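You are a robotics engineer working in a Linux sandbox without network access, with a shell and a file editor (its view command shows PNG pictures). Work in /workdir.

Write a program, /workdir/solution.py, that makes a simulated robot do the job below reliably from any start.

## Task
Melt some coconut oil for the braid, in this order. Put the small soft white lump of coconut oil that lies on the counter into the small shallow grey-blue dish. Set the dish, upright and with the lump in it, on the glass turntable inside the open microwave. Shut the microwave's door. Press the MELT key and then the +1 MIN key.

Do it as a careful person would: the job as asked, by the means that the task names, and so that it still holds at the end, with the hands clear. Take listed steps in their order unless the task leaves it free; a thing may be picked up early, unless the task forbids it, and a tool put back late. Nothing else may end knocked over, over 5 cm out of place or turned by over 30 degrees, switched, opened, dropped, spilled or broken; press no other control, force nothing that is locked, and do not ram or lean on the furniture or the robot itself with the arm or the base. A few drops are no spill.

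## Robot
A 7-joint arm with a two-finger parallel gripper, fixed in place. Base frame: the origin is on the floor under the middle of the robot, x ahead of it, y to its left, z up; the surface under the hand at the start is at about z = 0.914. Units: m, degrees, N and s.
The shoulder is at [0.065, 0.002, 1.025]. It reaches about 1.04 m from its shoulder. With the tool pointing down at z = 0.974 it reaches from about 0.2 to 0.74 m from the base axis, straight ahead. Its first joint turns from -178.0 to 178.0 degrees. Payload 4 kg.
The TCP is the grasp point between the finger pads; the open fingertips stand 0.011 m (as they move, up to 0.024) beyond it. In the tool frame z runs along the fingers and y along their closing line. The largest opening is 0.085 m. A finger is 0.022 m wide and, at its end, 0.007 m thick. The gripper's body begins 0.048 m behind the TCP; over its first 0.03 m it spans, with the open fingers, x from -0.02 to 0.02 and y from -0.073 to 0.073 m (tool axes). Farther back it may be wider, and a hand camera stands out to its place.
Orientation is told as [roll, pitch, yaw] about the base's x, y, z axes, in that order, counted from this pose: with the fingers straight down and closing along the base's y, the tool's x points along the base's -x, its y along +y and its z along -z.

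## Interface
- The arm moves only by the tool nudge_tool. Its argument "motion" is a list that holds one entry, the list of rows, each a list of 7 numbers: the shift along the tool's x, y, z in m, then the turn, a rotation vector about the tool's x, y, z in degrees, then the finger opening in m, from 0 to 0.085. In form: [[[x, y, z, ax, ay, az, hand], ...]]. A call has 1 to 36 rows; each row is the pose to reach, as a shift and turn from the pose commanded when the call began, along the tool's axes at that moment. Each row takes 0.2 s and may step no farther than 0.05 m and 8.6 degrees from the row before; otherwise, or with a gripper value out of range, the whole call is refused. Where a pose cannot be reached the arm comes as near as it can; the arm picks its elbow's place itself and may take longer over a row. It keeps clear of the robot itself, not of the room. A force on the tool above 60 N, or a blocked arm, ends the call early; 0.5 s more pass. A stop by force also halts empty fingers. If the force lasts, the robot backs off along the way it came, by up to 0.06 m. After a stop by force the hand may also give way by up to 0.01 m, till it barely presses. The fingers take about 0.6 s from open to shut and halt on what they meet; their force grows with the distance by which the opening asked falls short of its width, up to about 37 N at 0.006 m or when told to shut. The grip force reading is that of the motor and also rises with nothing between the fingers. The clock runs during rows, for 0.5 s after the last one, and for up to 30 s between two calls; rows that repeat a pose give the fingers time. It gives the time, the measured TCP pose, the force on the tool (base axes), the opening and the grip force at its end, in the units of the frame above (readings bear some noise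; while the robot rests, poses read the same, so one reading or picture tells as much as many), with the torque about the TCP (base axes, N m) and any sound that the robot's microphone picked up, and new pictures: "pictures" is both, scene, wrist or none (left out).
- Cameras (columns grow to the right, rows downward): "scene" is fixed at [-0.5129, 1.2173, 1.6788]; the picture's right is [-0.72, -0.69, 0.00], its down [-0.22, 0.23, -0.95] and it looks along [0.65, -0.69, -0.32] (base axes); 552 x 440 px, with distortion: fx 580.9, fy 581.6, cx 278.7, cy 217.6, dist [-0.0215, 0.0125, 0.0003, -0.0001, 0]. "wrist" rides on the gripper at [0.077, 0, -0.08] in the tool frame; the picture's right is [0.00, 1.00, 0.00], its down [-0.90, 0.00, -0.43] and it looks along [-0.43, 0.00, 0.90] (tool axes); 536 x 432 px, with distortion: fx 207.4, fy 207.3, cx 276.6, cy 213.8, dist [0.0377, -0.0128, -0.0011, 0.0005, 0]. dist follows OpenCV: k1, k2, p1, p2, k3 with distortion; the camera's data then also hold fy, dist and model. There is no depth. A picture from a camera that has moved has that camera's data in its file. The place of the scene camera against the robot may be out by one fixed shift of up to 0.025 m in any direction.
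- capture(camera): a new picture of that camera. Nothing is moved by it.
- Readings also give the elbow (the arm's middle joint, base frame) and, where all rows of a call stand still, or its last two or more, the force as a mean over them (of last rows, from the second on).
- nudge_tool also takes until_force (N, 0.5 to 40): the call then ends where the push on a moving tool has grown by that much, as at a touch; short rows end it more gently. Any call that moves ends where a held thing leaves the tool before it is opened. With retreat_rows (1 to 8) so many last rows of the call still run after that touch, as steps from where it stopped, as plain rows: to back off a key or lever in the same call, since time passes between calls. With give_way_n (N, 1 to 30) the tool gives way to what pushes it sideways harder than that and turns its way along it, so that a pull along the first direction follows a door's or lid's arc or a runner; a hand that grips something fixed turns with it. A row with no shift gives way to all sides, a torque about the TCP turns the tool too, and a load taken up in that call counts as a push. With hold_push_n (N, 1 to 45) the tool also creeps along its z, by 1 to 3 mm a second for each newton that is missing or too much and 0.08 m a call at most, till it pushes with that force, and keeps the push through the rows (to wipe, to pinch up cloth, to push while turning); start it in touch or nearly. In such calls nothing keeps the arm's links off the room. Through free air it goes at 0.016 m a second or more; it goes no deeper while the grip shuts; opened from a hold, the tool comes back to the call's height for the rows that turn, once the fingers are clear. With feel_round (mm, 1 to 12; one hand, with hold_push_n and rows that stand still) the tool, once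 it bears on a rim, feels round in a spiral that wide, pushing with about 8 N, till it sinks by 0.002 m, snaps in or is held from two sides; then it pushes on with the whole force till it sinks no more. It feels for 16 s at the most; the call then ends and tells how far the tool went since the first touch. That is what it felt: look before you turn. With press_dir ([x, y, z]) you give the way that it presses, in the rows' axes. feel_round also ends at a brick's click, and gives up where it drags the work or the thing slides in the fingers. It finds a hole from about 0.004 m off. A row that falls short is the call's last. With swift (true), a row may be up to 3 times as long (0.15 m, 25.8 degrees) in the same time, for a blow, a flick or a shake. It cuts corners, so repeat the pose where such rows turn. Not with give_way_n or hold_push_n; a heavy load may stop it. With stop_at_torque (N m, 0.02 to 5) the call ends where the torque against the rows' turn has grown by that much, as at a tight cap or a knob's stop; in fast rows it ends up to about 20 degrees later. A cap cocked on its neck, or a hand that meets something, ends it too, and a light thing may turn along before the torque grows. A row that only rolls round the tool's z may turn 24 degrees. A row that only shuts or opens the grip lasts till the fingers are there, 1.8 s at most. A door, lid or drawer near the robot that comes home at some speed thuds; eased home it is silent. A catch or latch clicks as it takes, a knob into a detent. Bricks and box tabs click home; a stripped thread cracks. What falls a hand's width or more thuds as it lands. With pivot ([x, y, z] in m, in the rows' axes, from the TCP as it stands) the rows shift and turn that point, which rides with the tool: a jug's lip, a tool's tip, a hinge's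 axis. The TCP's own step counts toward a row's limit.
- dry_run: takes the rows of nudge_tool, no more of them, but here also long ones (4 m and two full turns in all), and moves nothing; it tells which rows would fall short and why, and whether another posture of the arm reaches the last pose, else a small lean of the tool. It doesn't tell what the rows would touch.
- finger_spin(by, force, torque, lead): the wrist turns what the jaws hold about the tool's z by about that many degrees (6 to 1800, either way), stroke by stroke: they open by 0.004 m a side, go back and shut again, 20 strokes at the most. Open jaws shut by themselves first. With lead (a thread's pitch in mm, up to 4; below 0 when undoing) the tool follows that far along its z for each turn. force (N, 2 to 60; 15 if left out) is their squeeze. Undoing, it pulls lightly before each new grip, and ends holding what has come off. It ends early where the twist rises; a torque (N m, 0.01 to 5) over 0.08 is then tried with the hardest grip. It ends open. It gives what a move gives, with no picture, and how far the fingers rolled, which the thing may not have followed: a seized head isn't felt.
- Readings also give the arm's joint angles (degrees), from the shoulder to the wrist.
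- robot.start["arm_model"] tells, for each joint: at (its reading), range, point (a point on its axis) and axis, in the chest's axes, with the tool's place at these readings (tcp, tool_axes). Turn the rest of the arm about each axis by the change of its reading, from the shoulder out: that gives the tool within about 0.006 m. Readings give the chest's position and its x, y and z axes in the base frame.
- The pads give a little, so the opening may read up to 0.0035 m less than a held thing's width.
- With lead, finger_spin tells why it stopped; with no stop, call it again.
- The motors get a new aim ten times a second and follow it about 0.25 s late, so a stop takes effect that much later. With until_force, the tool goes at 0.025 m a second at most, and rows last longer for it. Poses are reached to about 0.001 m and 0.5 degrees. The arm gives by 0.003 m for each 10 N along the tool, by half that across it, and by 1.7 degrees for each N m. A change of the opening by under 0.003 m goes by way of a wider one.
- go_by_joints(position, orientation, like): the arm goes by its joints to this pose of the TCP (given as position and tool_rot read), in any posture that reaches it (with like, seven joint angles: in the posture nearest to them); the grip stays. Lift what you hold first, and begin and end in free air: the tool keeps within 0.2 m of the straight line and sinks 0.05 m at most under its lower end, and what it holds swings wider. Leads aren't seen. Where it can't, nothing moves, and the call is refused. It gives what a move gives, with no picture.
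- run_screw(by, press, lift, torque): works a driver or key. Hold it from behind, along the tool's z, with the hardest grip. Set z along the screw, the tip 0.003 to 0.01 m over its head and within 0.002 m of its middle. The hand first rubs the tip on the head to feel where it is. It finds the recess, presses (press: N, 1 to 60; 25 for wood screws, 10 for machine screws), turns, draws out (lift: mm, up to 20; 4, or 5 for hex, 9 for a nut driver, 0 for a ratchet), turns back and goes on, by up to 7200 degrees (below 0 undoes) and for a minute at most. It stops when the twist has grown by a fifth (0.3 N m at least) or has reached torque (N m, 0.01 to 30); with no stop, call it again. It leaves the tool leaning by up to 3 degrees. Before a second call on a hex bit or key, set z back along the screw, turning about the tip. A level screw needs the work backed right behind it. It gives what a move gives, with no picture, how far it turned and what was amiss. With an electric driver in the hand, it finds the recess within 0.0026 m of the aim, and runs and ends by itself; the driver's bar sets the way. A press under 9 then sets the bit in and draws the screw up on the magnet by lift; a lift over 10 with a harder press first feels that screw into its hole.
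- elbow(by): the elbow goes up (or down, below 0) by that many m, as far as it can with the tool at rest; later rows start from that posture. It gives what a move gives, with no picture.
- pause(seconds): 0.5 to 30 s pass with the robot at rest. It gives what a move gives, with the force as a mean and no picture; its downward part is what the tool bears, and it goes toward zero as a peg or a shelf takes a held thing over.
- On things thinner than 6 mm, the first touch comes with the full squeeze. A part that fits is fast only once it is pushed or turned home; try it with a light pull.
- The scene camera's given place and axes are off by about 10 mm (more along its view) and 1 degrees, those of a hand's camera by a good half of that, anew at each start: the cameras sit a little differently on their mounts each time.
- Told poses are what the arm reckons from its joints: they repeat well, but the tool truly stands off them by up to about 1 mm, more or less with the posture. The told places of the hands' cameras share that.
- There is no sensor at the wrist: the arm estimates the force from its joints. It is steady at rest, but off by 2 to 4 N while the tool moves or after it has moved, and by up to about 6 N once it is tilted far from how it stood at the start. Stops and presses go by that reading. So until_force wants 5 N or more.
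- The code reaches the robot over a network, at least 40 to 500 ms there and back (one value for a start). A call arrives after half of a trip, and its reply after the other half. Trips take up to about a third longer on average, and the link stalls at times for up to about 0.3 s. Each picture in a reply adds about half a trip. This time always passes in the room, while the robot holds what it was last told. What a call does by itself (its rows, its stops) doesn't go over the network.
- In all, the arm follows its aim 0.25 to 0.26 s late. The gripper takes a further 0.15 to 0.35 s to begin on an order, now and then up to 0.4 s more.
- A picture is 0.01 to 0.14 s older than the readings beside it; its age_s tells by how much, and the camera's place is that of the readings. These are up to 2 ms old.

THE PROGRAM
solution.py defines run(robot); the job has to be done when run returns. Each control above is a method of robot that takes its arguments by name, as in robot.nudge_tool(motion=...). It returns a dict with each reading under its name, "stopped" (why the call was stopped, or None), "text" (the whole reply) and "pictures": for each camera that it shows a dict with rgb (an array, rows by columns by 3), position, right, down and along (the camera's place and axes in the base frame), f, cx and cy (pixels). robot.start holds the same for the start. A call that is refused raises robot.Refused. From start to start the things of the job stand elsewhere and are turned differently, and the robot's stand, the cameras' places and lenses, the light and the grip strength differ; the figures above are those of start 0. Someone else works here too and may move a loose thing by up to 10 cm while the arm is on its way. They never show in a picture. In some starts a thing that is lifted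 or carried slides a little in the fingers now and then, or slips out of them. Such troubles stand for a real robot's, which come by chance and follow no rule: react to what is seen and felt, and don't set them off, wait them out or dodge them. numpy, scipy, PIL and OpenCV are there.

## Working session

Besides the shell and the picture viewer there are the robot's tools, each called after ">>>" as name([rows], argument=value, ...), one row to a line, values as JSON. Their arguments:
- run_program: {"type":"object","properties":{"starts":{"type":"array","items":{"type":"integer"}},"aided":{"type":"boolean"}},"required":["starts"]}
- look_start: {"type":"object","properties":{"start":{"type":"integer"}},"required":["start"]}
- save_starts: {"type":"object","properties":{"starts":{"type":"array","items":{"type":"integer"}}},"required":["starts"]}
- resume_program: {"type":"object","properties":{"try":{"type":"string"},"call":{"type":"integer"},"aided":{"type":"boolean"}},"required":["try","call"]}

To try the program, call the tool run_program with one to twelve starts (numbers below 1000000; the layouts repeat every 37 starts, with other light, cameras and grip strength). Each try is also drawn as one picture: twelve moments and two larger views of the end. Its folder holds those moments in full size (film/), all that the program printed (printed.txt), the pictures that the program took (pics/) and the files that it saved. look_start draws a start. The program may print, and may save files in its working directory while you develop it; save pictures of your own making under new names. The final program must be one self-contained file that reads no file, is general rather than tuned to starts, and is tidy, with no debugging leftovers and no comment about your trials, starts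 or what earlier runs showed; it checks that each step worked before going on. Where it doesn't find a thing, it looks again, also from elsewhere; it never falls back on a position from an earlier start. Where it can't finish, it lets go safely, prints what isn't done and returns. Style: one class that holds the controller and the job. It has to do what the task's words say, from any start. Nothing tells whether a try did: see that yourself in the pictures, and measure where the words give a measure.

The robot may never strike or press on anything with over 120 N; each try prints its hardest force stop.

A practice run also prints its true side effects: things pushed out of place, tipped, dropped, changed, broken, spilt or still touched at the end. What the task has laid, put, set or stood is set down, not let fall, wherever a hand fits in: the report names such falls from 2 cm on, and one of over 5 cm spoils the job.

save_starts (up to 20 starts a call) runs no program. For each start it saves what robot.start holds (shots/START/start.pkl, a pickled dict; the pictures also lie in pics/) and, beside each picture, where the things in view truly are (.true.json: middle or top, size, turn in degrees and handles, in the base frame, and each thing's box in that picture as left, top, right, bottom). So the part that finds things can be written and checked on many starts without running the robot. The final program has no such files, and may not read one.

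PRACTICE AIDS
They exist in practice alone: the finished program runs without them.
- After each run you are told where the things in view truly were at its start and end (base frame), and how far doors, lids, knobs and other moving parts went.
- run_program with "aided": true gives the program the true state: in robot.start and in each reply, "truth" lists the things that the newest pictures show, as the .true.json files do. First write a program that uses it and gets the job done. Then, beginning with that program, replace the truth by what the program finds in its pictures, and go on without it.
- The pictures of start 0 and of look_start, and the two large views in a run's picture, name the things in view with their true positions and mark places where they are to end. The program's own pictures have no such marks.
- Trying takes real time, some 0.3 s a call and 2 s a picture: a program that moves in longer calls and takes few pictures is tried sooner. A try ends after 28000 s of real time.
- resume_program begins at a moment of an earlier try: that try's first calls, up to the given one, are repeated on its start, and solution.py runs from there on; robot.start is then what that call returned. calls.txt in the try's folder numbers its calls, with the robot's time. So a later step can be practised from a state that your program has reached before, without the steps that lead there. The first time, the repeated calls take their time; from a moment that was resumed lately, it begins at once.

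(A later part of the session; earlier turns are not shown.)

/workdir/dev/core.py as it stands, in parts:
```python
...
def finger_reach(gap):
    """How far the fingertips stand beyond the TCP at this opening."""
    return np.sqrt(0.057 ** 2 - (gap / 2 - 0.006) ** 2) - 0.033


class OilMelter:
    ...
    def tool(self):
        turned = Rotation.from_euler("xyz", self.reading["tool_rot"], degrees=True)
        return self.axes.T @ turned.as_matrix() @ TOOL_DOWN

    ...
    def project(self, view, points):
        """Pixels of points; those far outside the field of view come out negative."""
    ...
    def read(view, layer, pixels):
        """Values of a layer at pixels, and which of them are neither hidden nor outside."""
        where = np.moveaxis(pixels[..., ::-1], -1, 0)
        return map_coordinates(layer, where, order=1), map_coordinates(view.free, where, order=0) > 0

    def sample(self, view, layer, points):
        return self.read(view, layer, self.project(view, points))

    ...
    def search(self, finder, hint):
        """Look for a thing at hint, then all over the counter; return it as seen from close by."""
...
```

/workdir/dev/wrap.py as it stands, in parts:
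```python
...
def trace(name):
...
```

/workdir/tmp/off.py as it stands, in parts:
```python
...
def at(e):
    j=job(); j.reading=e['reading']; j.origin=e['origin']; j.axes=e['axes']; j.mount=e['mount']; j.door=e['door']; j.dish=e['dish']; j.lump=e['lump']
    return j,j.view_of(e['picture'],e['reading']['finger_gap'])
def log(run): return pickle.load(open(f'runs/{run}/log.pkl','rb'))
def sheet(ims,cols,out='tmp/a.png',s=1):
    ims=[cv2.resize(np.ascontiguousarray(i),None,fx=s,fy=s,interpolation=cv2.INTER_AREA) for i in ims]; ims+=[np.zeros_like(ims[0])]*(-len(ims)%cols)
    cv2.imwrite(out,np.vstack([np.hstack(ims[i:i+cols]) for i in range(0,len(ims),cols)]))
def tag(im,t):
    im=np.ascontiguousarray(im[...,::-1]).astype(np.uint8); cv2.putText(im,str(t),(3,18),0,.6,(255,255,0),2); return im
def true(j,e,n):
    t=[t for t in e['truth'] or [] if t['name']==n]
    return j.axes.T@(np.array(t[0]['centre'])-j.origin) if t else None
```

>>> run_program(starts=[35,27,12,11,9,5,32,4,8,21,30,16], aided=true)

```text
start 35: the program ran to its end; ended at 168 s after 76 calls; force stops 0; side effects: none; picture: runs/019_start35/film.png
truly, at the start (base frame, m): coconut oil lump middle [0.46, 0.177, 0.922]; melting dish middle [0.581, 0.094, 0.929], turned 44.0 degrees; microwave door middle [0.941, 0.113, 1.055], turned to 80.0 degrees (shut 0.0, open 100.0); melt key middle [0.778, -0.279, 1.064], slid to -0.0 (shut 0.0, open 0.002); one minute key middle [0.778, -0.279, 1.05], slid to -0.0 (shut 0.0, open 0.002)
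truly, at the end (base frame, m): coconut oil lump middle [1.031, -0.193, 0.976]; melting dish middle [1.036, -0.204, 0.975], turned 50.0 degrees; microwave door middle [0.962, -0.114, 1.055], turned to -0.0 degrees (shut 0.0, open 100.0); melt key middle [0.778, -0.279, 1.064], slid to -0.0 (shut 0.0, open 0.002); one minute key middle [0.778, -0.279, 1.05], slid to -0.0 (shut 0.0, open 0.002); potato key middle [0.793, -0.264, 1.092], slid to -0.0 (shut 0.0, open 0.002); pizza key middle [0.778, -0.279, 1.092], slid to -0.0 (shut 0.0, open 0.002); plate key middle [0.793, -0.264, 1.078], slid to -0.0 (shut 0.0, open 0.002); veg key middle [0.778, -0.279, 1.078], slid to -0.0 (shut 0.0, open 0.002); soften key middle [0.793, -0.264, 1.064], slid to -0.0 (shut 0.0, open 0.002); popcorn key middle [0.808, -0.249, 1.092], slid to -0.0 (shut 0.0, open 0.002); drink key middle [0.808, -0.249, 1.078], slid to -0.0 (shut 0.0, open 0.002); reheat key middle [0.808, -0.249, 1.064], slid to -0.0 (shut 0.0, open 0.002); thirty second key middle [0.793, -0.264, 1.05], slid to -0.0 (shut 0.0, open 0.002); ten second key middle [0.808, -0.25, 1.05], slid to -0.0 (shut 0.0, open 0.002); two key middle [0.793, -0.265, 1.03], slid to -0.0 (shut 0.0, open 0.002)
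truly, parts that move: microwave door turns from 0 (shut) to 100 (open) degrees: 80 at the start, -0 to 80 on the way, -0 at the end; melt key slides from 0 (shut) to 2 (open) mm: -0 at the start, -0 to 1.1 on the way, -0 at the end; one minute key slides from 0 (shut) to 2 (open) mm: -0 at the start, -0 to 1.1 on the way, -0 at the end; popcorn key slides from 0 (shut) to 2 (open) mm: -0 at the start, -0 to -0 on the way, -0 at the end; potato key slides from 0 (shut) to 2 (open) mm: -0 at the start, -0 to -0 on the way, -0 at the end; pizza key slides from 0 (shut) to 2 (open) mm: -0 at the start, -0 to -0 on the way, -0 at the end; drink key slides from 0 (shut) to 2 (open) mm: -0 at the start, -0 to -0 on the way, -0 at the end; plate key slides from 0 (shut) to 2 (open) mm: -0 at the start, -0 to -0 on the way, -0 at the end

start 27: the program ran to its end; ended at 161 s after 73 calls; force stops 0; side effects: none; picture: runs/019_start27/film.png
truly, at the start (base frame, m): coconut oil lump middle [0.55, -0.1, 0.922]; melting dish middle [0.55, -0.313, 0.929], turned 180.0 degrees; plate glass top [0.698, -0.825, 0.96], turned -180.0 degrees; microwave door middle [0.845, -0.486, 1.055], turned to 80.0 degrees (shut 0.0, open 100.0); melt key middle [0.453, -0.648, 1.064], slid to -0.0 (shut 0.0, open 0.002); one minute key middle [0.453, -0.648, 1.05], slid to -0.0 (shut 0.0, open 0.002); oil dish middle [0.78, -0.053, 0.937], turned 180.0 degrees; coconut oil lid middle [0.77, 0.087, 0.991], turned -90.0 degrees; mug middle [0.78, -0.228, 0.961], turned -30.0 degrees; coconut oil jar middle [0.77, 0.087, 0.954], turned -90.0 degrees; oil brush middle [0.87, -0.148, 0.918], turned -177.0 degrees
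truly, at the end (base frame, m): coconut oil lump middle [0.693, -0.791, 0.976]; melting dish middle [0.688, -0.777, 0.975], turned -179.0 degrees; microwave door middle [0.7, -0.661, 1.055], turned to -0.0 degrees (shut 0.0, open 100.0); melt key middle [0.453, -0.648, 1.064], slid to -0.0 (shut 0.0, open 0.002); one minute key middle [0.453, -0.648, 1.05], slid to -0.0 (shut 0.0, open 0.002); potato key middle [0.474, -0.648, 1.092], slid to -0.0 (shut 0.0, open 0.002); pizza key middle [0.453, -0.648, 1.092], slid to -0.0 (shut 0.0, open 0.002); plate key middle [0.474, -0.648, 1.078], slid to -0.0 (shut 0.0, open 0.002); veg key middle [0.453, -0.648, 1.078], slid to -0.0 (shut 0.0, open 0.002); popcorn key middle [0.495, -0.648, 1.092], slid to -0.0 (shut 0.0, open 0.002); soften key middle [0.474, -0.648, 1.064], slid to -0.0 (shut 0.0, open 0.002); drink key middle [0.495, -0.648, 1.078], slid to -0.0 (shut 0.0, open 0.002); reheat key middle [0.495, -0.648, 1.064], slid to -0.0 (shut 0.0, open 0.002); thirty second key middle [0.474, -0.648, 1.05], slid to -0.0 (shut 0.0, open 0.002); ten second key middle [0.495, -0.648, 1.05], slid to -0.0 (shut 0.0, open 0.002); two key middle [0.474, -0.648, 1.03], slid to -0.0 (shut 0.0, open 0.002)
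truly, parts that move: microwave door turns from 0 (shut) to 100 (open) degrees: 80 at the start, -0 to 80 on the way, -0 at the end; melt key slides from 0 (shut) to 2 (open) mm: -0 at the start, -0 to 1 on the way, -0 at the end; one minute key slides from 0 (shut) to 2 (open) mm: -0 at the start, -0 to 1 on the way, -0 at the end; popcorn key slides from 0 (shut) to 2 (open) mm: -0 at the start, -0 to -0 on the way, -0 at the end; potato key slides from 0 (shut) to 2 (open) mm: -0 at the start, -0 to -0 on the way, -0 at the end; pizza key slides from 0 (shut) to 2 (open) mm: -0 at the start, -0 to -0 on the way, -0 at the end; drink key slides from 0 (shut) to 2 (open) mm: -0 at the start, -0 to -0 on the way, -0 at the end; plate key slides from 0 (shut) to 2 (open) mm: -0 at the start, -0 to -0 on the way, -0 at the end

start 12: the program ran to its end; ended at 240 s after 107 calls; force stops 0; side effects: none; picture: runs/019_start12/film.png
truly, at the start (base frame, m): coconut oil lump middle [0.389, 0.247, 0.922]; melting dish middle [0.433, 0.079, 0.929], turned -135.0 degrees; microwave door middle [0.87, 0.184, 1.055], turned to 80.0 degrees (shut 0.0, open 100.0); mug middle [0.535, 0.302, 0.961], turned 15.0 degrees; soften key middle [0.722, -0.194, 1.064], slid to -0.0 (shut 0.0, open 0.002); three key middle [0.707, -0.209, 1.03], slid to -0.0 (shut 0.0, open 0.002); thirty second key middle [0.722, -0.194, 1.05], slid to -0.0 (shut 0.0, open 0.002); six key middle [0.707, -0.209, 1.016], slid to -0.0 (shut 0.0, open 0.002); reheat key middle [0.737, -0.179, 1.064], slid to -0.0 (shut 0.0, open 0.002); two key middle [0.722, -0.194, 1.03], slid to -0.0 (shut 0.0, open 0.002); ten second key middle [0.737, -0.179, 1.05], slid to -0.0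 (shut 0.0, open 0.002); nine key middle [0.707, -0.209, 1.0], slid to -0.0 (shut 0.0, open 0.002); five key middle [0.722, -0.194, 1.016], slid to -0.0 (shut 0.0, open 0.002); one key middle [0.737, -0.179, 1.03], slid to -0.0 (shut 0.0, open 0.002); eight key middle [0.722, -0.194, 1.0], slid to -0.0 (shut 0.0, open 0.002); start key middle [0.707, -0.209, 0.985], slid to -0.0 (shut 0.0, open 0.002)
truly, at the end (base frame, m): melting dish middle [0.98, -0.133, 0.975], turned -132.0 degrees; microwave door middle [0.892, -0.043, 1.055], turned to -0.0 degrees (shut 0.0, open 100.0); melt key middle [0.707, -0.209, 1.064], slid to -0.0 (shut 0.0, open 0.002); one minute key middle [0.707, -0.209, 1.05], slid to -0.0 (shut 0.0, open 0.002); potato key middle [0.722, -0.194, 1.092], slid to -0.0 (shut 0.0, open 0.002); pizza key middle [0.707, -0.209, 1.092], slid to -0.0 (shut 0.0, open 0.002); plate key middle [0.722, -0.194, 1.078], slid to -0.0 (shut 0.0, open 0.002); veg key middle [0.707, -0.209, 1.078], slid to -0.0 (shut 0.0, open 0.002); soften key middle [0.722, -0.194, 1.064], slid to -0.0 (shut 0.0, open 0.002); popcorn key middle [0.737, -0.179, 1.092], slid to -0.0 (shut 0.0, open 0.002); drink key middle [0.737, -0.179, 1.078], slid to -0.0 (shut 0.0, open 0.002); reheat key middle [0.737, -0.179, 1.064], slid to -0.0 (shut 0.0, open 0.002); thirty second key middle [0.722, -0.194, 1.05], slid to -0.0 (shut 0.0, open 0.002); ten second key middle [0.737, -0.179, 1.05], slid to -0.0 (shut 0.0, open 0.002); two key middle [0.722, -0.194, 1.03], slid to -0.0 (shut 0.0, open 0.002); three key middle [0.707, -0.209, 1.03], slid to -0.0 (shut 0.0, open 0.002)
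truly, parts that move: microwave door turns from 0 (shut) to 100 (open) degrees: 80 at the start, -0 to 80 on the way, -0 at the end; soften key slides from 0 (shut) to 2 (open) mm: -0 at the start, -0 to -0 on the way, -0 at the end; three key slides from 0 (shut) to 2 (open) mm: -0 at the start, -0 to -0 on the way, -0 at the end; thirty second key slides from 0 (shut) to 2 (open) mm: -0 at the start, -0 to -0 on the way, -0 at the end; six key slides from 0 (shut) to 2 (open) mm: -0 at the start, -0 to -0 on the way, -0 at the end; reheat key slides from 0 (shut) to 2 (open) mm: -0 at the start, -0 to -0 on the way, -0 at the end; two key slides from 0 (shut) to 2 (open) mm: -0 at the start, -0 to -0 on the way, -0 at the end; ten second key slides from 0 (shut) to 2 (open) mm: -0 at the start, -0 to -0 on the way, -0 at the end

start 11: the program ran to its end; ended at 181 s after 75 calls; force stops 0; side effects: none; picture: runs/019_start11/film.png
truly, at the start (base frame, m): coconut oil lump middle [0.247, 0.389, 0.922]; melting dish middle [0.371, 0.173, 0.929], turned 134.0 degrees; plate glass top [0.865, -0.019, 0.96], turned -135.0 degrees; microwave door middle [0.729, 0.325, 1.055], turned to 80.0 degrees (shut 0.0, open 100.0); melt key middle [0.566, -0.067, 1.064], slid to -0.0 (shut 0.0, open 0.002); one minute key middle [0.566, -0.067, 1.05], slid to -0.0 (shut 0.0, open 0.002); pizza key middle [0.566, -0.067, 1.092], slid to -0.0 (shut 0.0, open 0.002); veg key middle [0.566, -0.067, 1.078], slid to -0.0 (shut 0.0, open 0.002); potato key middle [0.581, -0.052, 1.092], slid to -0.0 (shut 0.0, open 0.002); plate key middle [0.581, -0.052, 1.078], slid to -0.0 (shut 0.0, open 0.002); soften key middle [0.581, -0.052, 1.064], slid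 to -0.0 (shut 0.0, open 0.002); three key middle [0.566, -0.067, 1.03], slid to -0.0 (shut 0.0, open 0.002); thirty second key middle [0.581, -0.052, 1.05], slid to -0.0 (shut 0.0, open 0.002); popcorn key middle [0.596, -0.037, 1.092], slid to -0.0 (shut 0.0, open 0.002); drink key middle [0.596, -0.037, 1.078], slid to -0.0 (shut 0.0, open 0.002); six key middle [0.566, -0.067, 1.016], slid to -0.0 (shut 0.0, open 0.002)
truly, at the end (base frame, m): coconut oil lump middle [0.829, 0.016, 0.98]; melting dish middle [0.837, 0.005, 0.975], turned 140.0 degrees; microwave door middle [0.75, 0.098, 1.055], turned to -0.0 degrees (shut 0.0, open 100.0); melt key middle [0.566, -0.067, 1.064], slid to -0.0 (shut 0.0, open 0.002); one minute key middle [0.566, -0.067, 1.05], slid to -0.0 (shut 0.0, open 0.002); potato key middle [0.581, -0.052, 1.092], slid to -0.0 (shut 0.0, open 0.002); pizza key middle [0.566, -0.067, 1.092], slid to -0.0 (shut 0.0, open 0.002); plate key middle [0.581, -0.052, 1.078], slid to -0.0 (shut 0.0, open 0.002); veg key middle [0.566, -0.067, 1.078], slid to -0.0 (shut 0.0, open 0.002); soften key middle [0.581, -0.052, 1.064], slid to -0.0 (shut 0.0, open 0.002); popcorn key middle [0.596, -0.037, 1.092], slid to -0.0 (shut 0.0, open 0.002); drink key middle [0.596, -0.037, 1.078], slid to -0.0 (shut 0.0, open 0.002); reheat key middle [0.596, -0.037, 1.064], slid to -0.0 (shut 0.0, open 0.002); thirty second key middle [0.581, -0.052, 1.05], slid to -0.0 (shut 0.0, open 0.002); ten second key middle [0.596, -0.037, 1.05], slid to -0.0 (shut 0.0, open 0.002); two key middle [0.581, -0.052, 1.03], slid to -0.0 (shut 0.0, open 0.002)
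truly, parts that move: microwave door turns from 0 (shut) to 100 (open) degrees: 80 at the start, -0 to 80 on the way, -0 at the end; melt key slides from 0 (shut) to 2 (open) mm: -0 at the start, -0 to 0.9 on the way, -0 at the end; one minute key slides from 0 (shut) to 2 (open) mm: -0 at the start, -0 to 0.9 on the way, -0 at the end; pizza key slides from 0 (shut) to 2 (open) mm: -0 at the start, -0 to -0 on the way, -0 at the end; veg key slides from 0 (shut) to 2 (open) mm: -0 at the start, -0 to -0 on the way, -0 at the end; potato key slides from 0 (shut) to 2 (open) mm: -0 at the start, -0 to -0 on the way, -0 at the end; plate key slides from 0 (shut) to 2 (open) mm: -0 at the start, -0 to -0 on the way, -0 at the end; soften key slides from 0 (shut) to 2 (open) mm: -0 at the start, -0 to -0 on the way, -0 at the end

start 9: the program ran to its end; ended at 158 s after 72 calls; force stops 0; side effects: none; picture: runs/019_start9/film.png
truly, at the start (base frame, m): coconut oil lump middle [0.318, 0.318, 0.922]; melting dish middle [0.672, 0.068, 0.929], turned 45.0 degrees; plate glass top [0.936, -0.089, 0.96], turned -135.0 degrees; microwave door middle [0.8, 0.254, 1.055], turned to 80.0 degrees (shut 0.0, open 100.0); melt key middle [0.637, -0.138, 1.064], slid to -0.0 (shut 0.0, open 0.002); one minute key middle [0.637, -0.138, 1.05], slid to -0.0 (shut 0.0, open 0.002); pizza key middle [0.637, -0.138, 1.092], slid to -0.0 (shut 0.0, open 0.002); potato key middle [0.652, -0.123, 1.092], slid to -0.0 (shut 0.0, open 0.002); plate key middle [0.652, -0.123, 1.078], slid to -0.0 (shut 0.0, open 0.002); popcorn key middle [0.667, -0.108, 1.092], slid to -0.0 (shut 0.0, open 0.002); three key middle [0.636, -0.138, 1.03], slid to -0.0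 (shut 0.0, open 0.002); thirty second key middle [0.652, -0.123, 1.05], slid to -0.0 (shut 0.0, open 0.002); drink key middle [0.667, -0.108, 1.078], slid to -0.0 (shut 0.0, open 0.002); reheat key middle [0.667, -0.108, 1.064], slid to -0.0 (shut 0.0, open 0.002); two key middle [0.651, -0.123, 1.03], slid to -0.0 (shut 0.0, open 0.002); ten second key middle [0.666, -0.108, 1.05], slid to -0.0 (shut 0.0, open 0.002)
truly, at the end (base frame, m): coconut oil lump middle [0.915, -0.057, 0.976]; melting dish middle [0.909, -0.063, 0.975], turned 32.0 degrees; microwave door middle [0.821, 0.027, 1.055], turned to -0.0 degrees (shut 0.0, open 100.0); melt key middle [0.637, -0.138, 1.064], slid to -0.0 (shut 0.0, open 0.002); one minute key middle [0.637, -0.138, 1.05], slid to -0.0 (shut 0.0, open 0.002); potato key middle [0.652, -0.123, 1.092], slid to -0.0 (shut 0.0, open 0.002); pizza key middle [0.637, -0.138, 1.092], slid to -0.0 (shut 0.0, open 0.002); plate key middle [0.652, -0.123, 1.078], slid to -0.0 (shut 0.0, open 0.002); veg key middle [0.637, -0.138, 1.078], slid to -0.0 (shut 0.0, open 0.002); soften key middle [0.652, -0.123, 1.064], slid to -0.0 (shut 0.0, open 0.002); popcorn key middle [0.667, -0.108, 1.092], slid to -0.0 (shut 0.0, open 0.002); drink key middle [0.667, -0.108, 1.078], slid to -0.0 (shut 0.0, open 0.002); reheat key middle [0.667, -0.108, 1.064], slid to -0.0 (shut 0.0, open 0.002); thirty second key middle [0.652, -0.123, 1.05], slid to -0.0 (shut 0.0, open 0.002); ten second key middle [0.666, -0.108, 1.05], slid to -0.0 (shut 0.0, open 0.002); two key middle [0.651, -0.123, 1.03], slid to -0.0 (shut 0.0, open 0.002)
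truly, parts that move: microwave door turns from 0 (shut) to 100 (open) degrees: 80 at the start, -0 to 80 on the way, -0 at the end; melt key slides from 0 (shut) to 2 (open) mm: -0 at the start, -0 to 1.1 on the way, -0 at the end; one minute key slides from 0 (shut) to 2 (open) mm: -0 at the start, -0 to 1.1 on the way, -0 at the end; pizza key slides from 0 (shut) to 2 (open) mm: -0 at the start, -0 to -0 on the way, -0 at the end; potato key slides from 0 (shut) to 2 (open) mm: -0 at the start, -0 to -0 on the way, -0 at the end; plate key slides from 0 (shut) to 2 (open) mm: -0 at the start, -0 to -0 on the way, -0 at the end; popcorn key slides from 0 (shut) to 2 (open) mm: -0 at the start, -0 to -0 on the way, -0 at the end; three key slides from 0 (shut) to 2 (open) mm: -0 at the start, -0 to -0 on the way, -0 at the end

start 5: the program ran to its end; ended at 193 s after 80 calls; force stops 0; side effects: none; picture: runs/019_start5/film.png
truly, at the start (base frame, m): coconut oil lump middle [0.318, 0.318, 0.922]; melting dish middle [0.483, -0.011, 0.929], turned 133.0 degrees; plate glass top [0.936, -0.089, 0.96], turned -135.0 degrees; microwave door middle [0.8, 0.254, 1.055], turned to 80.0 degrees (shut 0.0, open 100.0); melt key middle [0.637, -0.138, 1.064], slid to -0.0 (shut 0.0, open 0.002); one minute key middle [0.637, -0.138, 1.05], slid to -0.0 (shut 0.0, open 0.002); pizza key middle [0.637, -0.138, 1.092], slid to -0.0 (shut 0.0, open 0.002); veg key middle [0.637, -0.138, 1.078], slid to -0.0 (shut 0.0, open 0.002); potato key middle [0.652, -0.123, 1.092], slid to -0.0 (shut 0.0, open 0.002); plate key middle [0.652, -0.123, 1.078], slid to -0.0 (shut 0.0, open 0.002); soften key middle [0.652, -0.123, 1.064], slid to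 -0.0 (shut 0.0, open 0.002); popcorn key middle [0.667, -0.108, 1.092], slid to -0.0 (shut 0.0, open 0.002); thirty second key middle [0.652, -0.123, 1.05], slid to -0.0 (shut 0.0, open 0.002); drink key middle [0.667, -0.108, 1.078], slid to -0.0 (shut 0.0, open 0.002); reheat key middle [0.667, -0.108, 1.064], slid to -0.0 (shut 0.0, open 0.002); two key middle [0.651, -0.123, 1.03], slid to -0.0 (shut 0.0, open 0.002)
truly, at the end (base frame, m): coconut oil lump middle [0.91, -0.062, 0.976]; melting dish middle [0.908, -0.063, 0.975], turned 166.0 degrees; microwave door middle [0.821, 0.027, 1.055], turned to -0.0 degrees (shut 0.0, open 100.0); melt key middle [0.637, -0.138, 1.064], slid to -0.0 (shut 0.0, open 0.002); one minute key middle [0.637, -0.138, 1.05], slid to -0.0 (shut 0.0, open 0.002); potato key middle [0.652, -0.123, 1.092], slid to -0.0 (shut 0.0, open 0.002); pizza key middle [0.637, -0.138, 1.092], slid to -0.0 (shut 0.0, open 0.002); plate key middle [0.652, -0.123, 1.078], slid to -0.0 (shut 0.0, open 0.002); veg key middle [0.637, -0.138, 1.078], slid to -0.0 (shut 0.0, open 0.002); soften key middle [0.652, -0.123, 1.064], slid to -0.0 (shut 0.0, open 0.002); popcorn key middle [0.667, -0.108, 1.092], slid to -0.0 (shut 0.0, open 0.002); drink key middle [0.667, -0.108, 1.078], slid to -0.0 (shut 0.0, open 0.002); reheat key middle [0.667, -0.108, 1.064], slid to -0.0 (shut 0.0, open 0.002); thirty second key middle [0.652, -0.123, 1.05], slid to -0.0 (shut 0.0, open 0.002); ten second key middle [0.666, -0.108, 1.05], slid to -0.0 (shut 0.0, open 0.002); two key middle [0.651, -0.123, 1.03], slid to -0.0 (shut 0.0, open 0.002)
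truly, parts that move: microwave door turns from 0 (shut) to 100 (open) degrees: 80 at the start, -0 to 80 on the way, -0 at the end; melt key slides from 0 (shut) to 2 (open) mm: -0 at the start, -0 to 1.1 on the way, -0 at the end; one minute key slides from 0 (shut) to 2 (open) mm: -0 at the start, -0 to 1.1 on the way, -0 at the end; pizza key slides from 0 (shut) to 2 (open) mm: -0 at the start, -0 to -0 on the way, -0 at the end; veg key slides from 0 (shut) to 2 (open) mm: -0 at the start, -0 to -0 on the way, -0 at the end; potato key slides from 0 (shut) to 2 (open) mm: -0 at the start, -0 to -0 on the way, -0 at the end; plate key slides from 0 (shut) to 2 (open) mm: -0 at the start, -0 to -0 on the way, -0 at the end; soften key slides from 0 (shut) to 2 (open) mm: -0 at the start, -0 to -0 on the way, -0 at the end

start 32: the program ran to its end; ended at 150 s after 71 calls; force stops 0; side effects: none; picture: runs/019_start32/film.png
truly, at the start (base frame, m): coconut oil lump middle [0.318, 0.318, 0.922]; melting dish middle [0.392, 0.244, 0.929], turned -135.0 degrees; plate glass top [0.936, -0.089, 0.96], turned -135.0 degrees; microwave door middle [0.8, 0.254, 1.055], turned to 80.0 degrees (shut 0.0, open 100.0); one minute key middle [0.637, -0.138, 1.05], slid to -0.0 (shut 0.0, open 0.002); two key middle [0.651, -0.123, 1.03], slid to -0.0 (shut 0.0, open 0.002); three key middle [0.636, -0.138, 1.03], slid to -0.0 (shut 0.0, open 0.002); five key middle [0.651, -0.123, 1.016], slid to -0.0 (shut 0.0, open 0.002); six key middle [0.636, -0.138, 1.016], slid to -0.0 (shut 0.0, open 0.002); eight key middle [0.651, -0.123, 1.0], slid to -0.0 (shut 0.0, open 0.002); nine key middle [0.636, -0.138, 1.0], slid to -0.0 (shut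 0.0, open 0.002); stop key middle [0.666, -0.108, 0.985], slid to -0.0 (shut 0.0, open 0.002); zero key middle [0.651, -0.123, 0.985], slid to -0.0 (shut 0.0, open 0.002); start key middle [0.636, -0.138, 0.985], slid to -0.0 (shut 0.0, open 0.002); door release button middle [0.65, -0.122, 0.956], slid to -0.0 (shut 0.0, open 0.005); mug middle [0.495, 0.466, 0.961], turned 15.0 degrees
truly, at the end (base frame, m): coconut oil lump middle [0.921, -0.073, 0.976]; melting dish middle [0.907, -0.065, 0.975], turned -139.0 degrees; plate glass top [0.936, -0.089, 0.96], turned -136.0 degrees; microwave door middle [0.821, 0.027, 1.055], turned to -0.0 degrees (shut 0.0, open 100.0); melt key middle [0.637, -0.138, 1.064], slid to -0.0 (shut 0.0, open 0.002); one minute key middle [0.637, -0.138, 1.05], slid to -0.0 (shut 0.0, open 0.002); potato key middle [0.652, -0.123, 1.092], slid to -0.0 (shut 0.0, open 0.002); pizza key middle [0.637, -0.138, 1.092], slid to -0.0 (shut 0.0, open 0.002); plate key middle [0.652, -0.123, 1.078], slid to -0.0 (shut 0.0, open 0.002); veg key middle [0.637, -0.138, 1.078], slid to -0.0 (shut 0.0, open 0.002); popcorn key middle [0.667, -0.108, 1.092], slid to -0.0 (shut 0.0, open 0.002); soften key middle [0.652, -0.123, 1.064], slid to -0.0 (shut 0.0, open 0.002); drink key middle [0.667, -0.108, 1.078], slid to -0.0 (shut 0.0, open 0.002); reheat key middle [0.667, -0.108, 1.064], slid to -0.0 (shut 0.0, open 0.002); thirty second key middle [0.652, -0.123, 1.05], slid to -0.0 (shut 0.0, open 0.002); ten second key middle [0.666, -0.108, 1.05], slid to -0.0 (shut 0.0, open 0.002)
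truly, parts that move: microwave door turns from 0 (shut) to 100 (open) degrees: 80 at the start, -0 to 80 on the way, -0 at the end; one minute key slides from 0 (shut) to 2 (open) mm: -0 at the start, -0 to 1 on the way, -0 at the end; two key slides from 0 (shut) to 2 (open) mm: -0 at the start, -0 to -0 on the way, -0 at the end; three key slides from 0 (shut) to 2 (open) mm: -0 at the start, -0 to -0 on the way, -0 at the end; five key slides from 0 (shut) to 2 (open) mm: -0 at the start, -0 to -0 on the way, -0 at the end; six key slides from 0 (shut) to 2 (open) mm: -0 at the start, -0 to -0 on the way, -0 at the end; eight key slides from 0 (shut) to 2 (open) mm: -0 at the start, -0 to -0 on the way, -0 at the end; nine key slides from 0 (shut) to 2 (open) mm: -0 at the start, -0 to -0 on the way, -0 at the end

start 4: the program ran to its end; ended at 174 s after 75 calls; force stops 0; side effects: none; picture: runs/019_start4/film.png
truly, at the start (base frame, m): coconut oil lump middle [0.5, 0.05, 0.922]; melting dish middle [0.434, -0.1, 0.929], turned -180.0 degrees; plate glass top [0.648, -0.675, 0.96], turned -180.0 degrees; microwave door middle [0.795, -0.336, 1.055], turned to 80.0 degrees (shut 0.0, open 100.0); melt key middle [0.403, -0.498, 1.064], slid to -0.0 (shut 0.0, open 0.002); one minute key middle [0.403, -0.498, 1.05], slid to -0.0 (shut 0.0, open 0.002); mug middle [0.664, -0.015, 0.961], turned -30.0 degrees; oil dish middle [0.664, 0.16, 0.937], turned 180.0 degrees; oil brush middle [0.754, 0.065, 0.918], turned -177.0 degrees; coconut oil lid middle [0.654, 0.3, 0.991], turned -90.0 degrees
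truly, at the end (base frame, m): coconut oil lump middle [0.656, -0.638, 0.976]; melting dish middle [0.651, -0.637, 0.975], turned 179.0 degrees; microwave door middle [0.65, -0.511, 1.055], turned to -0.0 degrees (shut 0.0, open 100.0); melt key middle [0.403, -0.498, 1.064], slid to -0.0 (shut 0.0, open 0.002); one minute key middle [0.403, -0.498, 1.05], slid to -0.0 (shut 0.0, open 0.002); potato key middle [0.424, -0.498, 1.092], slid to -0.0 (shut 0.0, open 0.002); pizza key middle [0.403, -0.498, 1.092], slid to -0.0 (shut 0.0, open 0.002); plate key middle [0.424, -0.498, 1.078], slid to -0.0 (shut 0.0, open 0.002); veg key middle [0.403, -0.498, 1.078], slid to -0.0 (shut 0.0, open 0.002); soften key middle [0.424, -0.498, 1.064], slid to -0.0 (shut 0.0, open 0.002); popcorn key middle [0.445, -0.498, 1.092], slid to -0.0 (shut 0.0, open 0.002); drink key middle [0.445, -0.498, 1.078], slid to -0.0 (shut 0.0, open 0.002); reheat key middle [0.445, -0.498, 1.064], slid to -0.0 (shut 0.0, open 0.002); thirty second key middle [0.424, -0.498, 1.05], slid to -0.0 (shut 0.0, open 0.002); ten second key middle [0.445, -0.498, 1.05], slid to -0.0 (shut 0.0, open 0.002); two key middle [0.424, -0.498, 1.03], slid to -0.0 (shut 0.0, open 0.002)
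truly, parts that move: microwave door turns from 0 (shut) to 100 (open) degrees: 80 at the start, -0 to 80 on the way, -0 at the end; melt key slides from 0 (shut) to 2 (open) mm: -0 at the start, -0 to 1.1 on the way, -0 at the end; one minute key slides from 0 (shut) to 2 (open) mm: -0 at the start, -0 to 1 on the way, -0 at the end; pizza key slides from 0 (shut) to 2 (open) mm: -0 at the start, -0 to -0 on the way, -0 at the end; potato key slides from 0 (shut) to 2 (open) mm: -0 at the start, -0 to -0 on the way, -0 at the end; veg key slides from 0 (shut) to 2 (open) mm: -0 at the start, -0 to -0 on the way, -0 at the end; popcorn key slides from 0 (shut) to 2 (open) mm: -0 at the start, -0 to -0 on the way, -0 at the end; plate key slides from 0 (shut) to 2 (open) mm: -0 at the start, -0 to -0 on the way, -0 at the end

start 8: the program ran to its end; ended at 165 s after 75 calls; force stops 0; side effects: none; picture: runs/019_start8/film.png
truly, at the start (base frame, m): coconut oil lump middle [0.1, 0.55, 0.922]; melting dish middle [0.297, 0.507, 0.929], turned 90.0 degrees; plate glass top [0.825, 0.698, 0.96], turned -90.0 degrees; microwave door middle [0.486, 0.845, 1.055], turned to 80.0 degrees (shut 0.0, open 100.0); one minute key middle [0.648, 0.453, 1.05], slid to -0.0 (shut 0.0, open 0.002)
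truly, at the end (base frame, m): coconut oil lump middle [0.803, 0.691, 0.98]; melting dish middle [0.781, 0.688, 0.975], turned 80.0 degrees; plate glass top [0.825, 0.698, 0.96], turned -91.0 degrees; microwave door middle [0.661, 0.7, 1.055], turned to -0.0 degrees (shut 0.0, open 100.0); melt key middle [0.648, 0.453, 1.064], slid to -0.0 (shut 0.0, open 0.002); one minute key middle [0.648, 0.453, 1.05], slid to -0.0 (shut 0.0, open 0.002); potato key middle [0.648, 0.474, 1.092], slid to -0.0 (shut 0.0, open 0.002); pizza key middle [0.648, 0.453, 1.092], slid to -0.0 (shut 0.0, open 0.002); plate key middle [0.648, 0.474, 1.078], slid to -0.0 (shut 0.0, open 0.002); veg key middle [0.648, 0.453, 1.078], slid to -0.0 (shut 0.0, open 0.002); soften key middle [0.648, 0.474, 1.064], slid to -0.0 (shut 0.0, open 0.002); popcorn key middle [0.648, 0.495, 1.092], slid to -0.0 (shut 0.0, open 0.002); drink key middle [0.648, 0.495, 1.078], slid to -0.0 (shut 0.0, open 0.002); reheat key middle [0.648, 0.495, 1.064], slid to -0.0 (shut 0.0, open 0.002); thirty second key middle [0.648, 0.474, 1.05], slid to -0.0 (shut 0.0, open 0.002); ten second key middle [0.648, 0.495, 1.05], slid to -0.0 (shut 0.0, open 0.002)
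truly, parts that move: microwave door turns from 0 (shut) to 100 (open) degrees: 80 at the start, -0 to 80 on the way, -0 at the end; one minute key slides from 0 (shut) to 2 (open) mm: -0 at the start, -0 to 1 on the way, -0 at the end; melt key slides from 0 (shut) to 2 (open) mm: -0 at the start, -0 to 1 on the way, -0 at the end; freezer door turns from 0 (shut) to 87 (open) degrees: 0 at the start, 0 to 0 on the way, 0 at the end; pizza key slides from 0 (shut) to 2 (open) mm: -0 at the start, -0 to -0 on the way, -0 at the end; veg key slides from 0 (shut) to 2 (open) mm: -0 at the start, -0 to -0 on the way, -0 at the end; potato key slides from 0 (shut) to 2 (open) mm: -0 at the start, -0 to -0 on the way, -0 at the end; drink key slides from 0 (shut) to 2 (open) mm: -0 at the start, -0 to -0 on the way, -0 at the end

start 21: the program ran to its end; ended at 191 s after 75 calls; force stops 0; side effects: none; picture: runs/019_start21/film.png
truly, at the start (base frame, m): coconut oil lump middle [0.5, -0.05, 0.922]; melting dish middle [0.454, -0.2, 0.929], turned 180.0 degrees; plate glass top [0.648, -0.775, 0.96], turned -180.0 degrees; microwave door middle [0.795, -0.436, 1.055], turned to 80.0 degrees (shut 0.0, open 100.0); melt key middle [0.403, -0.598, 1.064], slid to -0.0 (shut 0.0, open 0.002); one minute key middle [0.403, -0.598, 1.05], slid to -0.0 (shut 0.0, open 0.002); mug middle [0.685, -0.115, 0.961], turned -30.0 degrees; oil dish middle [0.684, 0.06, 0.937], turned 180.0 degrees; oil brush middle [0.774, -0.035, 0.918], turned -177.0 degrees
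truly, at the end (base frame, m): coconut oil lump middle [0.656, -0.74, 0.976]; melting dish middle [0.65, -0.741, 0.975], turned -177.0 degrees; plate glass top [0.648, -0.775, 0.96], turned 179.0 degrees; microwave door middle [0.65, -0.611, 1.055], turned to -0.0 degrees (shut 0.0, open 100.0); melt key middle [0.403, -0.598, 1.064], slid to -0.0 (shut 0.0, open 0.002); one minute key middle [0.403, -0.598, 1.05], slid to -0.0 (shut 0.0, open 0.002); potato key middle [0.424, -0.598, 1.092], slid to -0.0 (shut 0.0, open 0.002); pizza key middle [0.403, -0.598, 1.092], slid to -0.0 (shut 0.0, open 0.002); plate key middle [0.424, -0.598, 1.078], slid to -0.0 (shut 0.0, open 0.002); veg key middle [0.403, -0.598, 1.078], slid to -0.0 (shut 0.0, open 0.002); popcorn key middle [0.445, -0.598, 1.092], slid to -0.0 (shut 0.0, open 0.002); soften key middle [0.424, -0.598, 1.064], slid to -0.0 (shut 0.0, open 0.002); drink key middle [0.445, -0.598, 1.078], slid to -0.0 (shut 0.0, open 0.002); reheat key middle [0.445, -0.598, 1.064], slid to -0.0 (shut 0.0, open 0.002); thirty second key middle [0.424, -0.598, 1.05], slid to -0.0 (shut 0.0, open 0.002); ten second key middle [0.445, -0.598, 1.05], slid to -0.0 (shut 0.0, open 0.002)
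truly, parts that move: microwave door turns from 0 (shut) to 100 (open) degrees: 80 at the start, -0 to 80 on the way, -0 at the end; melt key slides from 0 (shut) to 2 (open) mm: -0 at the start, -0 to 1 on the way, -0 at the end; one minute key slides from 0 (shut) to 2 (open) mm: -0 at the start, -0 to 1 on the way, -0 at the end; pizza key slides from 0 (shut) to 2 (open) mm: -0 at the start, -0 to -0 on the way, -0 at the end; potato key slides from 0 (shut) to 2 (open) mm: -0 at the start, -0 to -0 on the way, -0 at the end; veg key slides from 0 (shut) to 2 (open) mm: -0 at the start, -0 to -0 on the way, -0 at the end; popcorn key slides from 0 (shut) to 2 (open) mm: -0 at the start, -0 to -0 on the way, -0 at the end; plate key slides from 0 (shut) to 2 (open) mm: -0 at the start, -0 to -0 on the way, -0 at the end

start 30: the program ran to its end; ended at 171 s after 71 calls; force stops 0; side effects: none; picture: runs/019_start30/film.png
truly, at the start (base frame, m): coconut oil lump middle [0.389, 0.46, 0.922]; melting dish middle [0.47, 0.308, 0.929], turned 44.0 degrees; microwave door middle [0.87, 0.396, 1.055], turned to 80.0 degrees (shut 0.0, open 100.0); one minute key middle [0.707, 0.003, 1.05], slid to -0.0 (shut 0.0, open 0.002); three key middle [0.707, 0.003, 1.03], slid to -0.0 (shut 0.0, open 0.002); six key middle [0.707, 0.003, 1.016], slid to -0.0 (shut 0.0, open 0.002); thirty second key middle [0.722, 0.018, 1.05], slid to -0.0 (shut 0.0, open 0.002); nine key middle [0.707, 0.003, 1.0], slid to -0.0 (shut 0.0, open 0.002); two key middle [0.722, 0.018, 1.03], slid to -0.0 (shut 0.0, open 0.002); start key middle [0.707, 0.003, 0.985], slid to -0.0 (shut 0.0, open 0.002); five key middle [0.722, 0.018, 1.016], slid to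 -0.0 (shut 0.0, open 0.002); ten second key middle [0.737, 0.033, 1.05], slid to -0.0 (shut 0.0, open 0.002); eight key middle [0.722, 0.018, 1.0], slid to -0.0 (shut 0.0, open 0.002); one key middle [0.737, 0.033, 1.03], slid to -0.0 (shut 0.0, open 0.002); zero key middle [0.722, 0.018, 0.985], slid to -0.0 (shut 0.0, open 0.002); four key middle [0.737, 0.033, 1.016], slid to -0.0 (shut 0.0, open 0.002)
truly, at the end (base frame, m): melting dish middle [0.98, 0.079, 0.975], turned 20.0 degrees; microwave door middle [0.892, 0.169, 1.055], turned to -0.0 degrees (shut 0.0, open 100.0); melt key middle [0.707, 0.003, 1.064], slid to -0.0 (shut 0.0, open 0.002); one minute key middle [0.707, 0.003, 1.05], slid to -0.0 (shut 0.0, open 0.002); potato key middle [0.722, 0.019, 1.092], slid to -0.0 (shut 0.0, open 0.002); pizza key middle [0.707, 0.004, 1.092], slid to -0.0 (shut 0.0, open 0.002); plate key middle [0.722, 0.019, 1.078], slid to -0.0 (shut 0.0, open 0.002); veg key middle [0.707, 0.004, 1.078], slid to -0.0 (shut 0.0, open 0.002); popcorn key middle [0.737, 0.034, 1.092], slid to -0.0 (shut 0.0, open 0.002); soften key middle [0.722, 0.018, 1.064], slid to -0.0 (shut 0.0, open 0.002); drink key middle [0.737, 0.033, 1.078], slid to -0.0 (shut 0.0, open 0.002); reheat key middle [0.737, 0.033, 1.064], slid to -0.0 (shut 0.0, open 0.002); thirty second key middle [0.722, 0.018, 1.05], slid to -0.0 (shut 0.0, open 0.002); ten second key middle [0.737, 0.033, 1.05], slid to -0.0 (shut 0.0, open 0.002); two key middle [0.722, 0.018, 1.03], slid to -0.0 (shut 0.0, open 0.002); three key middle [0.707, 0.003, 1.03], slid to -0.0 (shut 0.0, open 0.002)
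truly, parts that move: microwave door turns from 0 (shut) to 100 (open) degrees: 80 at the start, -0 to 80 on the way, -0 at the end; one minute key slides from 0 (shut) to 2 (open) mm: -0 at the start, -0 to 1.5 on the way, -0 at the end; three key slides from 0 (shut) to 2 (open) mm: -0 at the start, -0 to -0 on the way, -0 at the end; six key slides from 0 (shut) to 2 (open) mm: -0 at the start, -0 to -0 on the way, -0 at the end; thirty second key slides from 0 (shut) to 2 (open) mm: -0 at the start, -0 to -0 on the way, -0 at the end; nine key slides from 0 (shut) to 2 (open) mm: -0 at the start, -0 to -0 on the way, -0 at the end; two key slides from 0 (shut) to 2 (open) mm: -0 at the start, -0 to -0 on the way, -0 at the end; start key slides from 0 (shut) to 2 (open) mm: -0 at the start, -0 to -0 on the way, -0 at the end

start 16: the program ran to its end; ended at 220 s after 98 calls; force stops 0; side effects: none; picture: runs/019_start16/film.png
truly, at the start (base frame, m): coconut oil lump middle [0.318, 0.318, 0.922]; melting dish middle [0.349, 0.065, 0.929], turned -136.0 degrees; plate glass top [0.936, -0.089, 0.96], turned -135.0 degrees; microwave door middle [0.8, 0.254, 1.055], turned to 80.0 degrees (shut 0.0, open 100.0); melt key middle [0.637, -0.138, 1.064], slid to -0.0 (shut 0.0, open 0.002); one minute key middle [0.637, -0.138, 1.05], slid to -0.0 (shut 0.0, open 0.002); pizza key middle [0.637, -0.138, 1.092], slid to -0.0 (shut 0.0, open 0.002); potato key middle [0.652, -0.123, 1.092], slid to -0.0 (shut 0.0, open 0.002); plate key middle [0.652, -0.123, 1.078], slid to -0.0 (shut 0.0, open 0.002); soften key middle [0.652, -0.123, 1.064], slid to -0.0 (shut 0.0, open 0.002); popcorn key middle [0.667, -0.108, 1.092],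 slid to -0.0 (shut 0.0, open 0.002); thirty second key middle [0.652, -0.123, 1.05], slid to -0.0 (shut 0.0, open 0.002); three key middle [0.636, -0.138, 1.03], slid to -0.0 (shut 0.0, open 0.002); drink key middle [0.667, -0.108, 1.078], slid to -0.0 (shut 0.0, open 0.002); reheat key middle [0.667, -0.108, 1.064], slid to -0.0 (shut 0.0, open 0.002); six key middle [0.636, -0.138, 1.016], slid to -0.0 (shut 0.0, open 0.002)
truly, at the end (base frame, m): coconut oil lump middle [0.911, -0.058, 0.976]; melting dish middle [0.909, -0.063, 0.975], turned -123.0 degrees; plate glass top [0.936, -0.089, 0.96], turned -135.0 degrees; microwave door middle [0.821, 0.027, 1.055], turned to -0.0 degrees (shut 0.0, open 100.0); melt key middle [0.637, -0.138, 1.064], slid to -0.0 (shut 0.0, open 0.002); one minute key middle [0.637, -0.138, 1.05], slid to -0.0 (shut 0.0, open 0.002); potato key middle [0.652, -0.123, 1.092], slid to -0.0 (shut 0.0, open 0.002); pizza key middle [0.637, -0.138, 1.092], slid to -0.0 (shut 0.0, open 0.002); plate key middle [0.652, -0.123, 1.078], slid to -0.0 (shut 0.0, open 0.002); veg key middle [0.637, -0.138, 1.078], slid to -0.0 (shut 0.0, open 0.002); soften key middle [0.652, -0.123, 1.064], slid to -0.0 (shut 0.0, open 0.002); popcorn key middle [0.667, -0.108, 1.092], slid to -0.0 (shut 0.0, open 0.002); drink key middle [0.667, -0.108, 1.078], slid to -0.0 (shut 0.0, open 0.002); reheat key middle [0.667, -0.108, 1.064], slid to -0.0 (shut 0.0, open 0.002); thirty second key middle [0.652, -0.123, 1.05], slid to -0.0 (shut 0.0, open 0.002); ten second key middle [0.666, -0.108, 1.05], slid to -0.0 (shut 0.0, open 0.002)
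truly, parts that move: microwave door turns from 0 (shut) to 100 (open) degrees: 80 at the start, -0 to 80 on the way, -0 at the end; melt key slides from 0 (shut) to 2 (open) mm: -0 at the start, -0 to 1.1 on the way, -0 at the end; one minute key slides from 0 (shut) to 2 (open) mm: -0 at the start, -0 to 1 on the way, -0 at the end; pizza key slides from 0 (shut) to 2 (open) mm: -0 at the start, -0 to -0 on the way, -0 at the end; potato key slides from 0 (shut) to 2 (open) mm: -0 at the start, -0 to -0 on the way, -0 at the end; plate key slides from 0 (shut) to 2 (open) mm: -0 at the start, -0 to -0 on the way, -0 at the end; soften key slides from 0 (shut) to 2 (open) mm: -0 at the start, -0 to -0 on the way, -0 at the end; popcorn key slides from 0 (shut) to 2 (open) mm: -0 at the start, -0 to -0 on the way, -0 at the end
```

```bash
cd /workdir && cat > tmp/ev.py <<'EOF'
import sys,re,glob
for d in sorted(glob.glob(f'runs/{sys.argv[1]}*'),key=lambda s:int(s.split('start')[1])):
    out=[]
    try: lines=open(d+'/trace.txt').read().splitlines()
    except OSError: continue
    for l in lines:
        t=l.split()
        if len(t)<3: continue
        n=t[1]
        if n=='marks': out.append('m'+re.search(r'\((\d+)',l).group(1))
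        elif n=='fingers':
            m=re.search(r' g (\S+) (\S+)',l)
            if float(m.group(2))>.4: out.append(f'g{1000*float(m.group(1)):.1f}/{m.group(2)}')
        elif n=='carry' and t[2]!='->':
            m=re.search(r' g (\S+) (\S+)',l); out.append(f'c{1000*float(m.group(1)):.1f}')
        elif n=='pale_at_pads': out.append('p'+re.sub(r'\s+',',',re.search(r'\[(.*?)\]',l).group(1).strip()).replace('.,',',').rstrip('.'))
        elif n=='door_angle': out.append('D'+t[3])
        elif n=='plan_pinch': out.append('h'+t[3])
        elif n=='dish_inside' and t[2]=='->': out.append('in'+re.sub(r'\s+','',l.split('->')[1])[:14])
        elif n in('pick_lump','lay_lump','pinch_wall','carry','load_dish','take_dish','by_joints') and t[2]=='->' and t[3] in('False','None'): out.append(f'!{n}@{t[0]}')
        elif n in('dishes','lumps') and t[3]=='[]': out.append(f'no_{n}@{t[0]}')
        if 'held thing' in l: out.append(f'LEFT@{t[0]}')
        if 'thud' in l: out.append(f'thud@{t[0]}')
        if 'click' in l: out.append('k')
        if 'Traceback' in l: out.append('EXC')
    print(d.split('start')[1],' '.join(out))
EOF
python3 tmp/ev.py 019; cat runs/019*/printed.txt | head
```

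```text
4 D80.0 m0 g24.8/1.5 p1,1 p0,0 m644 h5 g6.4/29.9 c6.4 c6.4 c6.4 in[0.128-0.1780. k k k
5 D80.0 m8 g24.8/2.4 p1,1 p0.4444,0.7778 p0.4444,0.7778 p0.4444,0.7778 m508 h-25 g6.4/40.9 c6.4 c6.0 c6.0 in[0.128-0.1780. k k k
8 D80.0 m0 g24.8/0.9 p1,1 p0,0 m338 h20 g6.5/23.4 c6.5 c6.5 c5.6 in[0.12-0.1880.9 k k k
9 D80.5 m0 g24.9/2.1 p1,1 p0,0 m569 h20 g7.3/36.5 c7.3 c7.3 c7.3 in[0.128-0.1780. k k k
11 D79.5 m0 g25.6/0.5 g23.7/0.8 p1,1 p0,0 m512 h0 g6.4/28.2 c6.1 c6.1 c6.1 in[0.128-0.1780. k k k
12 D80.5 m79 g24.8/1.3 p1,1 p0,0 m676 h-15 g6.7/24.0 c2.7 !carry@89.7 !load_dish@95.7 m636 h-15 g6.5/23.9 c3.2 !carry@129.1 !load_dish@135.3 m659 h-15 g6.5/24.1 c6.5 c6.5 c6.5 in[0.126-0.1780. k k k
16 D80.0 m30 g24.9/1.6 p1,1 p0.1111,1 p0.1111,1 p0.4444,1 m558 h-25 g6.5/32.1 c6.5 c5.1 !carry@115.9 !load_dish@122.2 m173 h25 g7.2/31.5 c7.2 c7.2 c7.2 in[0.128-0.1780. k k k
21 D80.0 m70 g24.8/1.8 p1,1 p0,0 m571 h0 g6.8/34.6 c6.4 c6.0 c6.0 in[0.13-0.1760.9 k k k
27 D80.5 m0 g24.9/2.4 p1,1 p0,0 m532 h15 g6.8/27.0 c6.5 c6.5 c6.5 in[0.116-0.190.9 k k k
30 D79.0 m10 g24.7/1.7 p1,1 p0,0 m590 h25 g6.7/37.6 c6.5 c6.5 c6.5 in[0.13-0.1760.9 k k k
32 D80.5 m0 g25.0/2.1 p1,1 p0,0 m526 h10 g6.6/25.0 c6.6 c6.6 c6.6 in[0.128-0.180.9 k k k
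35 D80.0 m8 g24.8/2.2 p1,1 p0,0 m588 h5 g7.6/41.6 c7.6 c7.2 c7.2 in[0.116-0.1880. k k k
```

```bash
cd /workdir && cat > tmp/e8.py <<'EOF'
from off import *
ims=[]
def crop(e,c,h=110): 
    im=np.pad(np.asarray(e['picture']['rgb']),((h,h),(h,h),(0,0))); return im[c[1]:c[1]+2*h,c[0]:c[0]+2*h]
for r in ('019_start5','019_start16','019_start9'):
    L=log(r); n=0
    for i,e in enumerate(L):
        if 'pale_at' in e['who'] and n<2:
            n+=1; j,v=at(e); gap=e['reading']['finger_gap']
            P=np.array([(x, side * (gap / 2 - y), finger_reach(gap) - 0.004) for side in (-1, 1) for x, y in product((-0.013, -0.011, -0.009), (0.004, 0.006, 0.008))])
            px=j.project(v,j.position+P@j.tool.T); c=px.mean(0).astype(int); im=np.array(e['picture']['rgb']); 
            for p in px: im[int(p[1]+.5),int(p[0]+.5)]=(0,0,255)
            ims.append(tag(cv2.resize(im[c[1]-80:c[1]+60,c[0]-70:c[0]+70],(300,300),interpolation=cv2.INTER_CUBIC),f'{r[9:]}:{i}'))
            print(r,i,j.sample(v,v.pale,j.position+P@j.tool.T)[0].round(2).reshape(2,-1)[:,::2],true(j,e,'coconut oil lump'),j.dish,j.position)
L=log('019_start16')
for i,e in enumerate(L):
    if e['who'].endswith('confirm') and i>9:
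        j,v=at(e); d=true(j,e,'melting dish'); c=j.project(v,d).astype(int)
        ims.append(tag(cv2.resize(np.array(e['picture']['rgb'])[c[1]-70:c[1]+70,c[0]-70:c[0]+70],(300,300),interpolation=cv2.INTER_CUBIC),f'16:{i}'))
sheet(ims,4)
EOF
python3 tmp/e8.py
```

```text
019_start5 9 [[0.59 0.61 0.58 0.55 0.59]
 [0.6  0.62 0.62 0.6  0.63]] [-0.5597 -0.3277  0.964 ] [-0.2113 -0.4428  0.914 ] [-0.56   -0.3276  0.9874]
019_start5 11 [[0.32 0.27 0.37 0.27 0.22]
 [0.3  0.25 0.43 0.4  0.42]] [-0.2104 -0.4394  0.93  ] [-0.2113 -0.4428  0.914 ] [-0.2067 -0.4646  0.9955]
019_start16 9 [[0.8  0.83 0.81 0.68 0.83]
 [0.81 0.83 0.83 0.8  0.83]] [-0.56   -0.3262  0.964 ] [-0.3596 -0.4842  0.914 ] [-0.5594 -0.3267  0.9873]
019_start16 11 [[0.44 0.23 0.27 0.27 0.22]
 [0.42 0.42 0.43 0.43 0.43]] [-0.361  -0.4779  0.93  ] [-0.3596 -0.4842  0.914 ] [-0.3539 -0.5027  0.9944]
019_start9 9 [[0.76 0.78 0.77 0.68 0.78]
 [0.74 0.8  0.78 0.73 0.79]] [-0.5602 -0.3258  0.964 ] [-0.1336 -0.2541  0.914 ] [-0.5605 -0.3257  0.9875]
019_start9 11 [[0.   0.   0.   0.   0.  ]
 [0.01 0.   0.   0.05 0.02]] [-0.133  -0.2519  0.93  ] [-0.1336 -0.2541  0.914 ] [-0.1287 -0.2763  0.9955]
```

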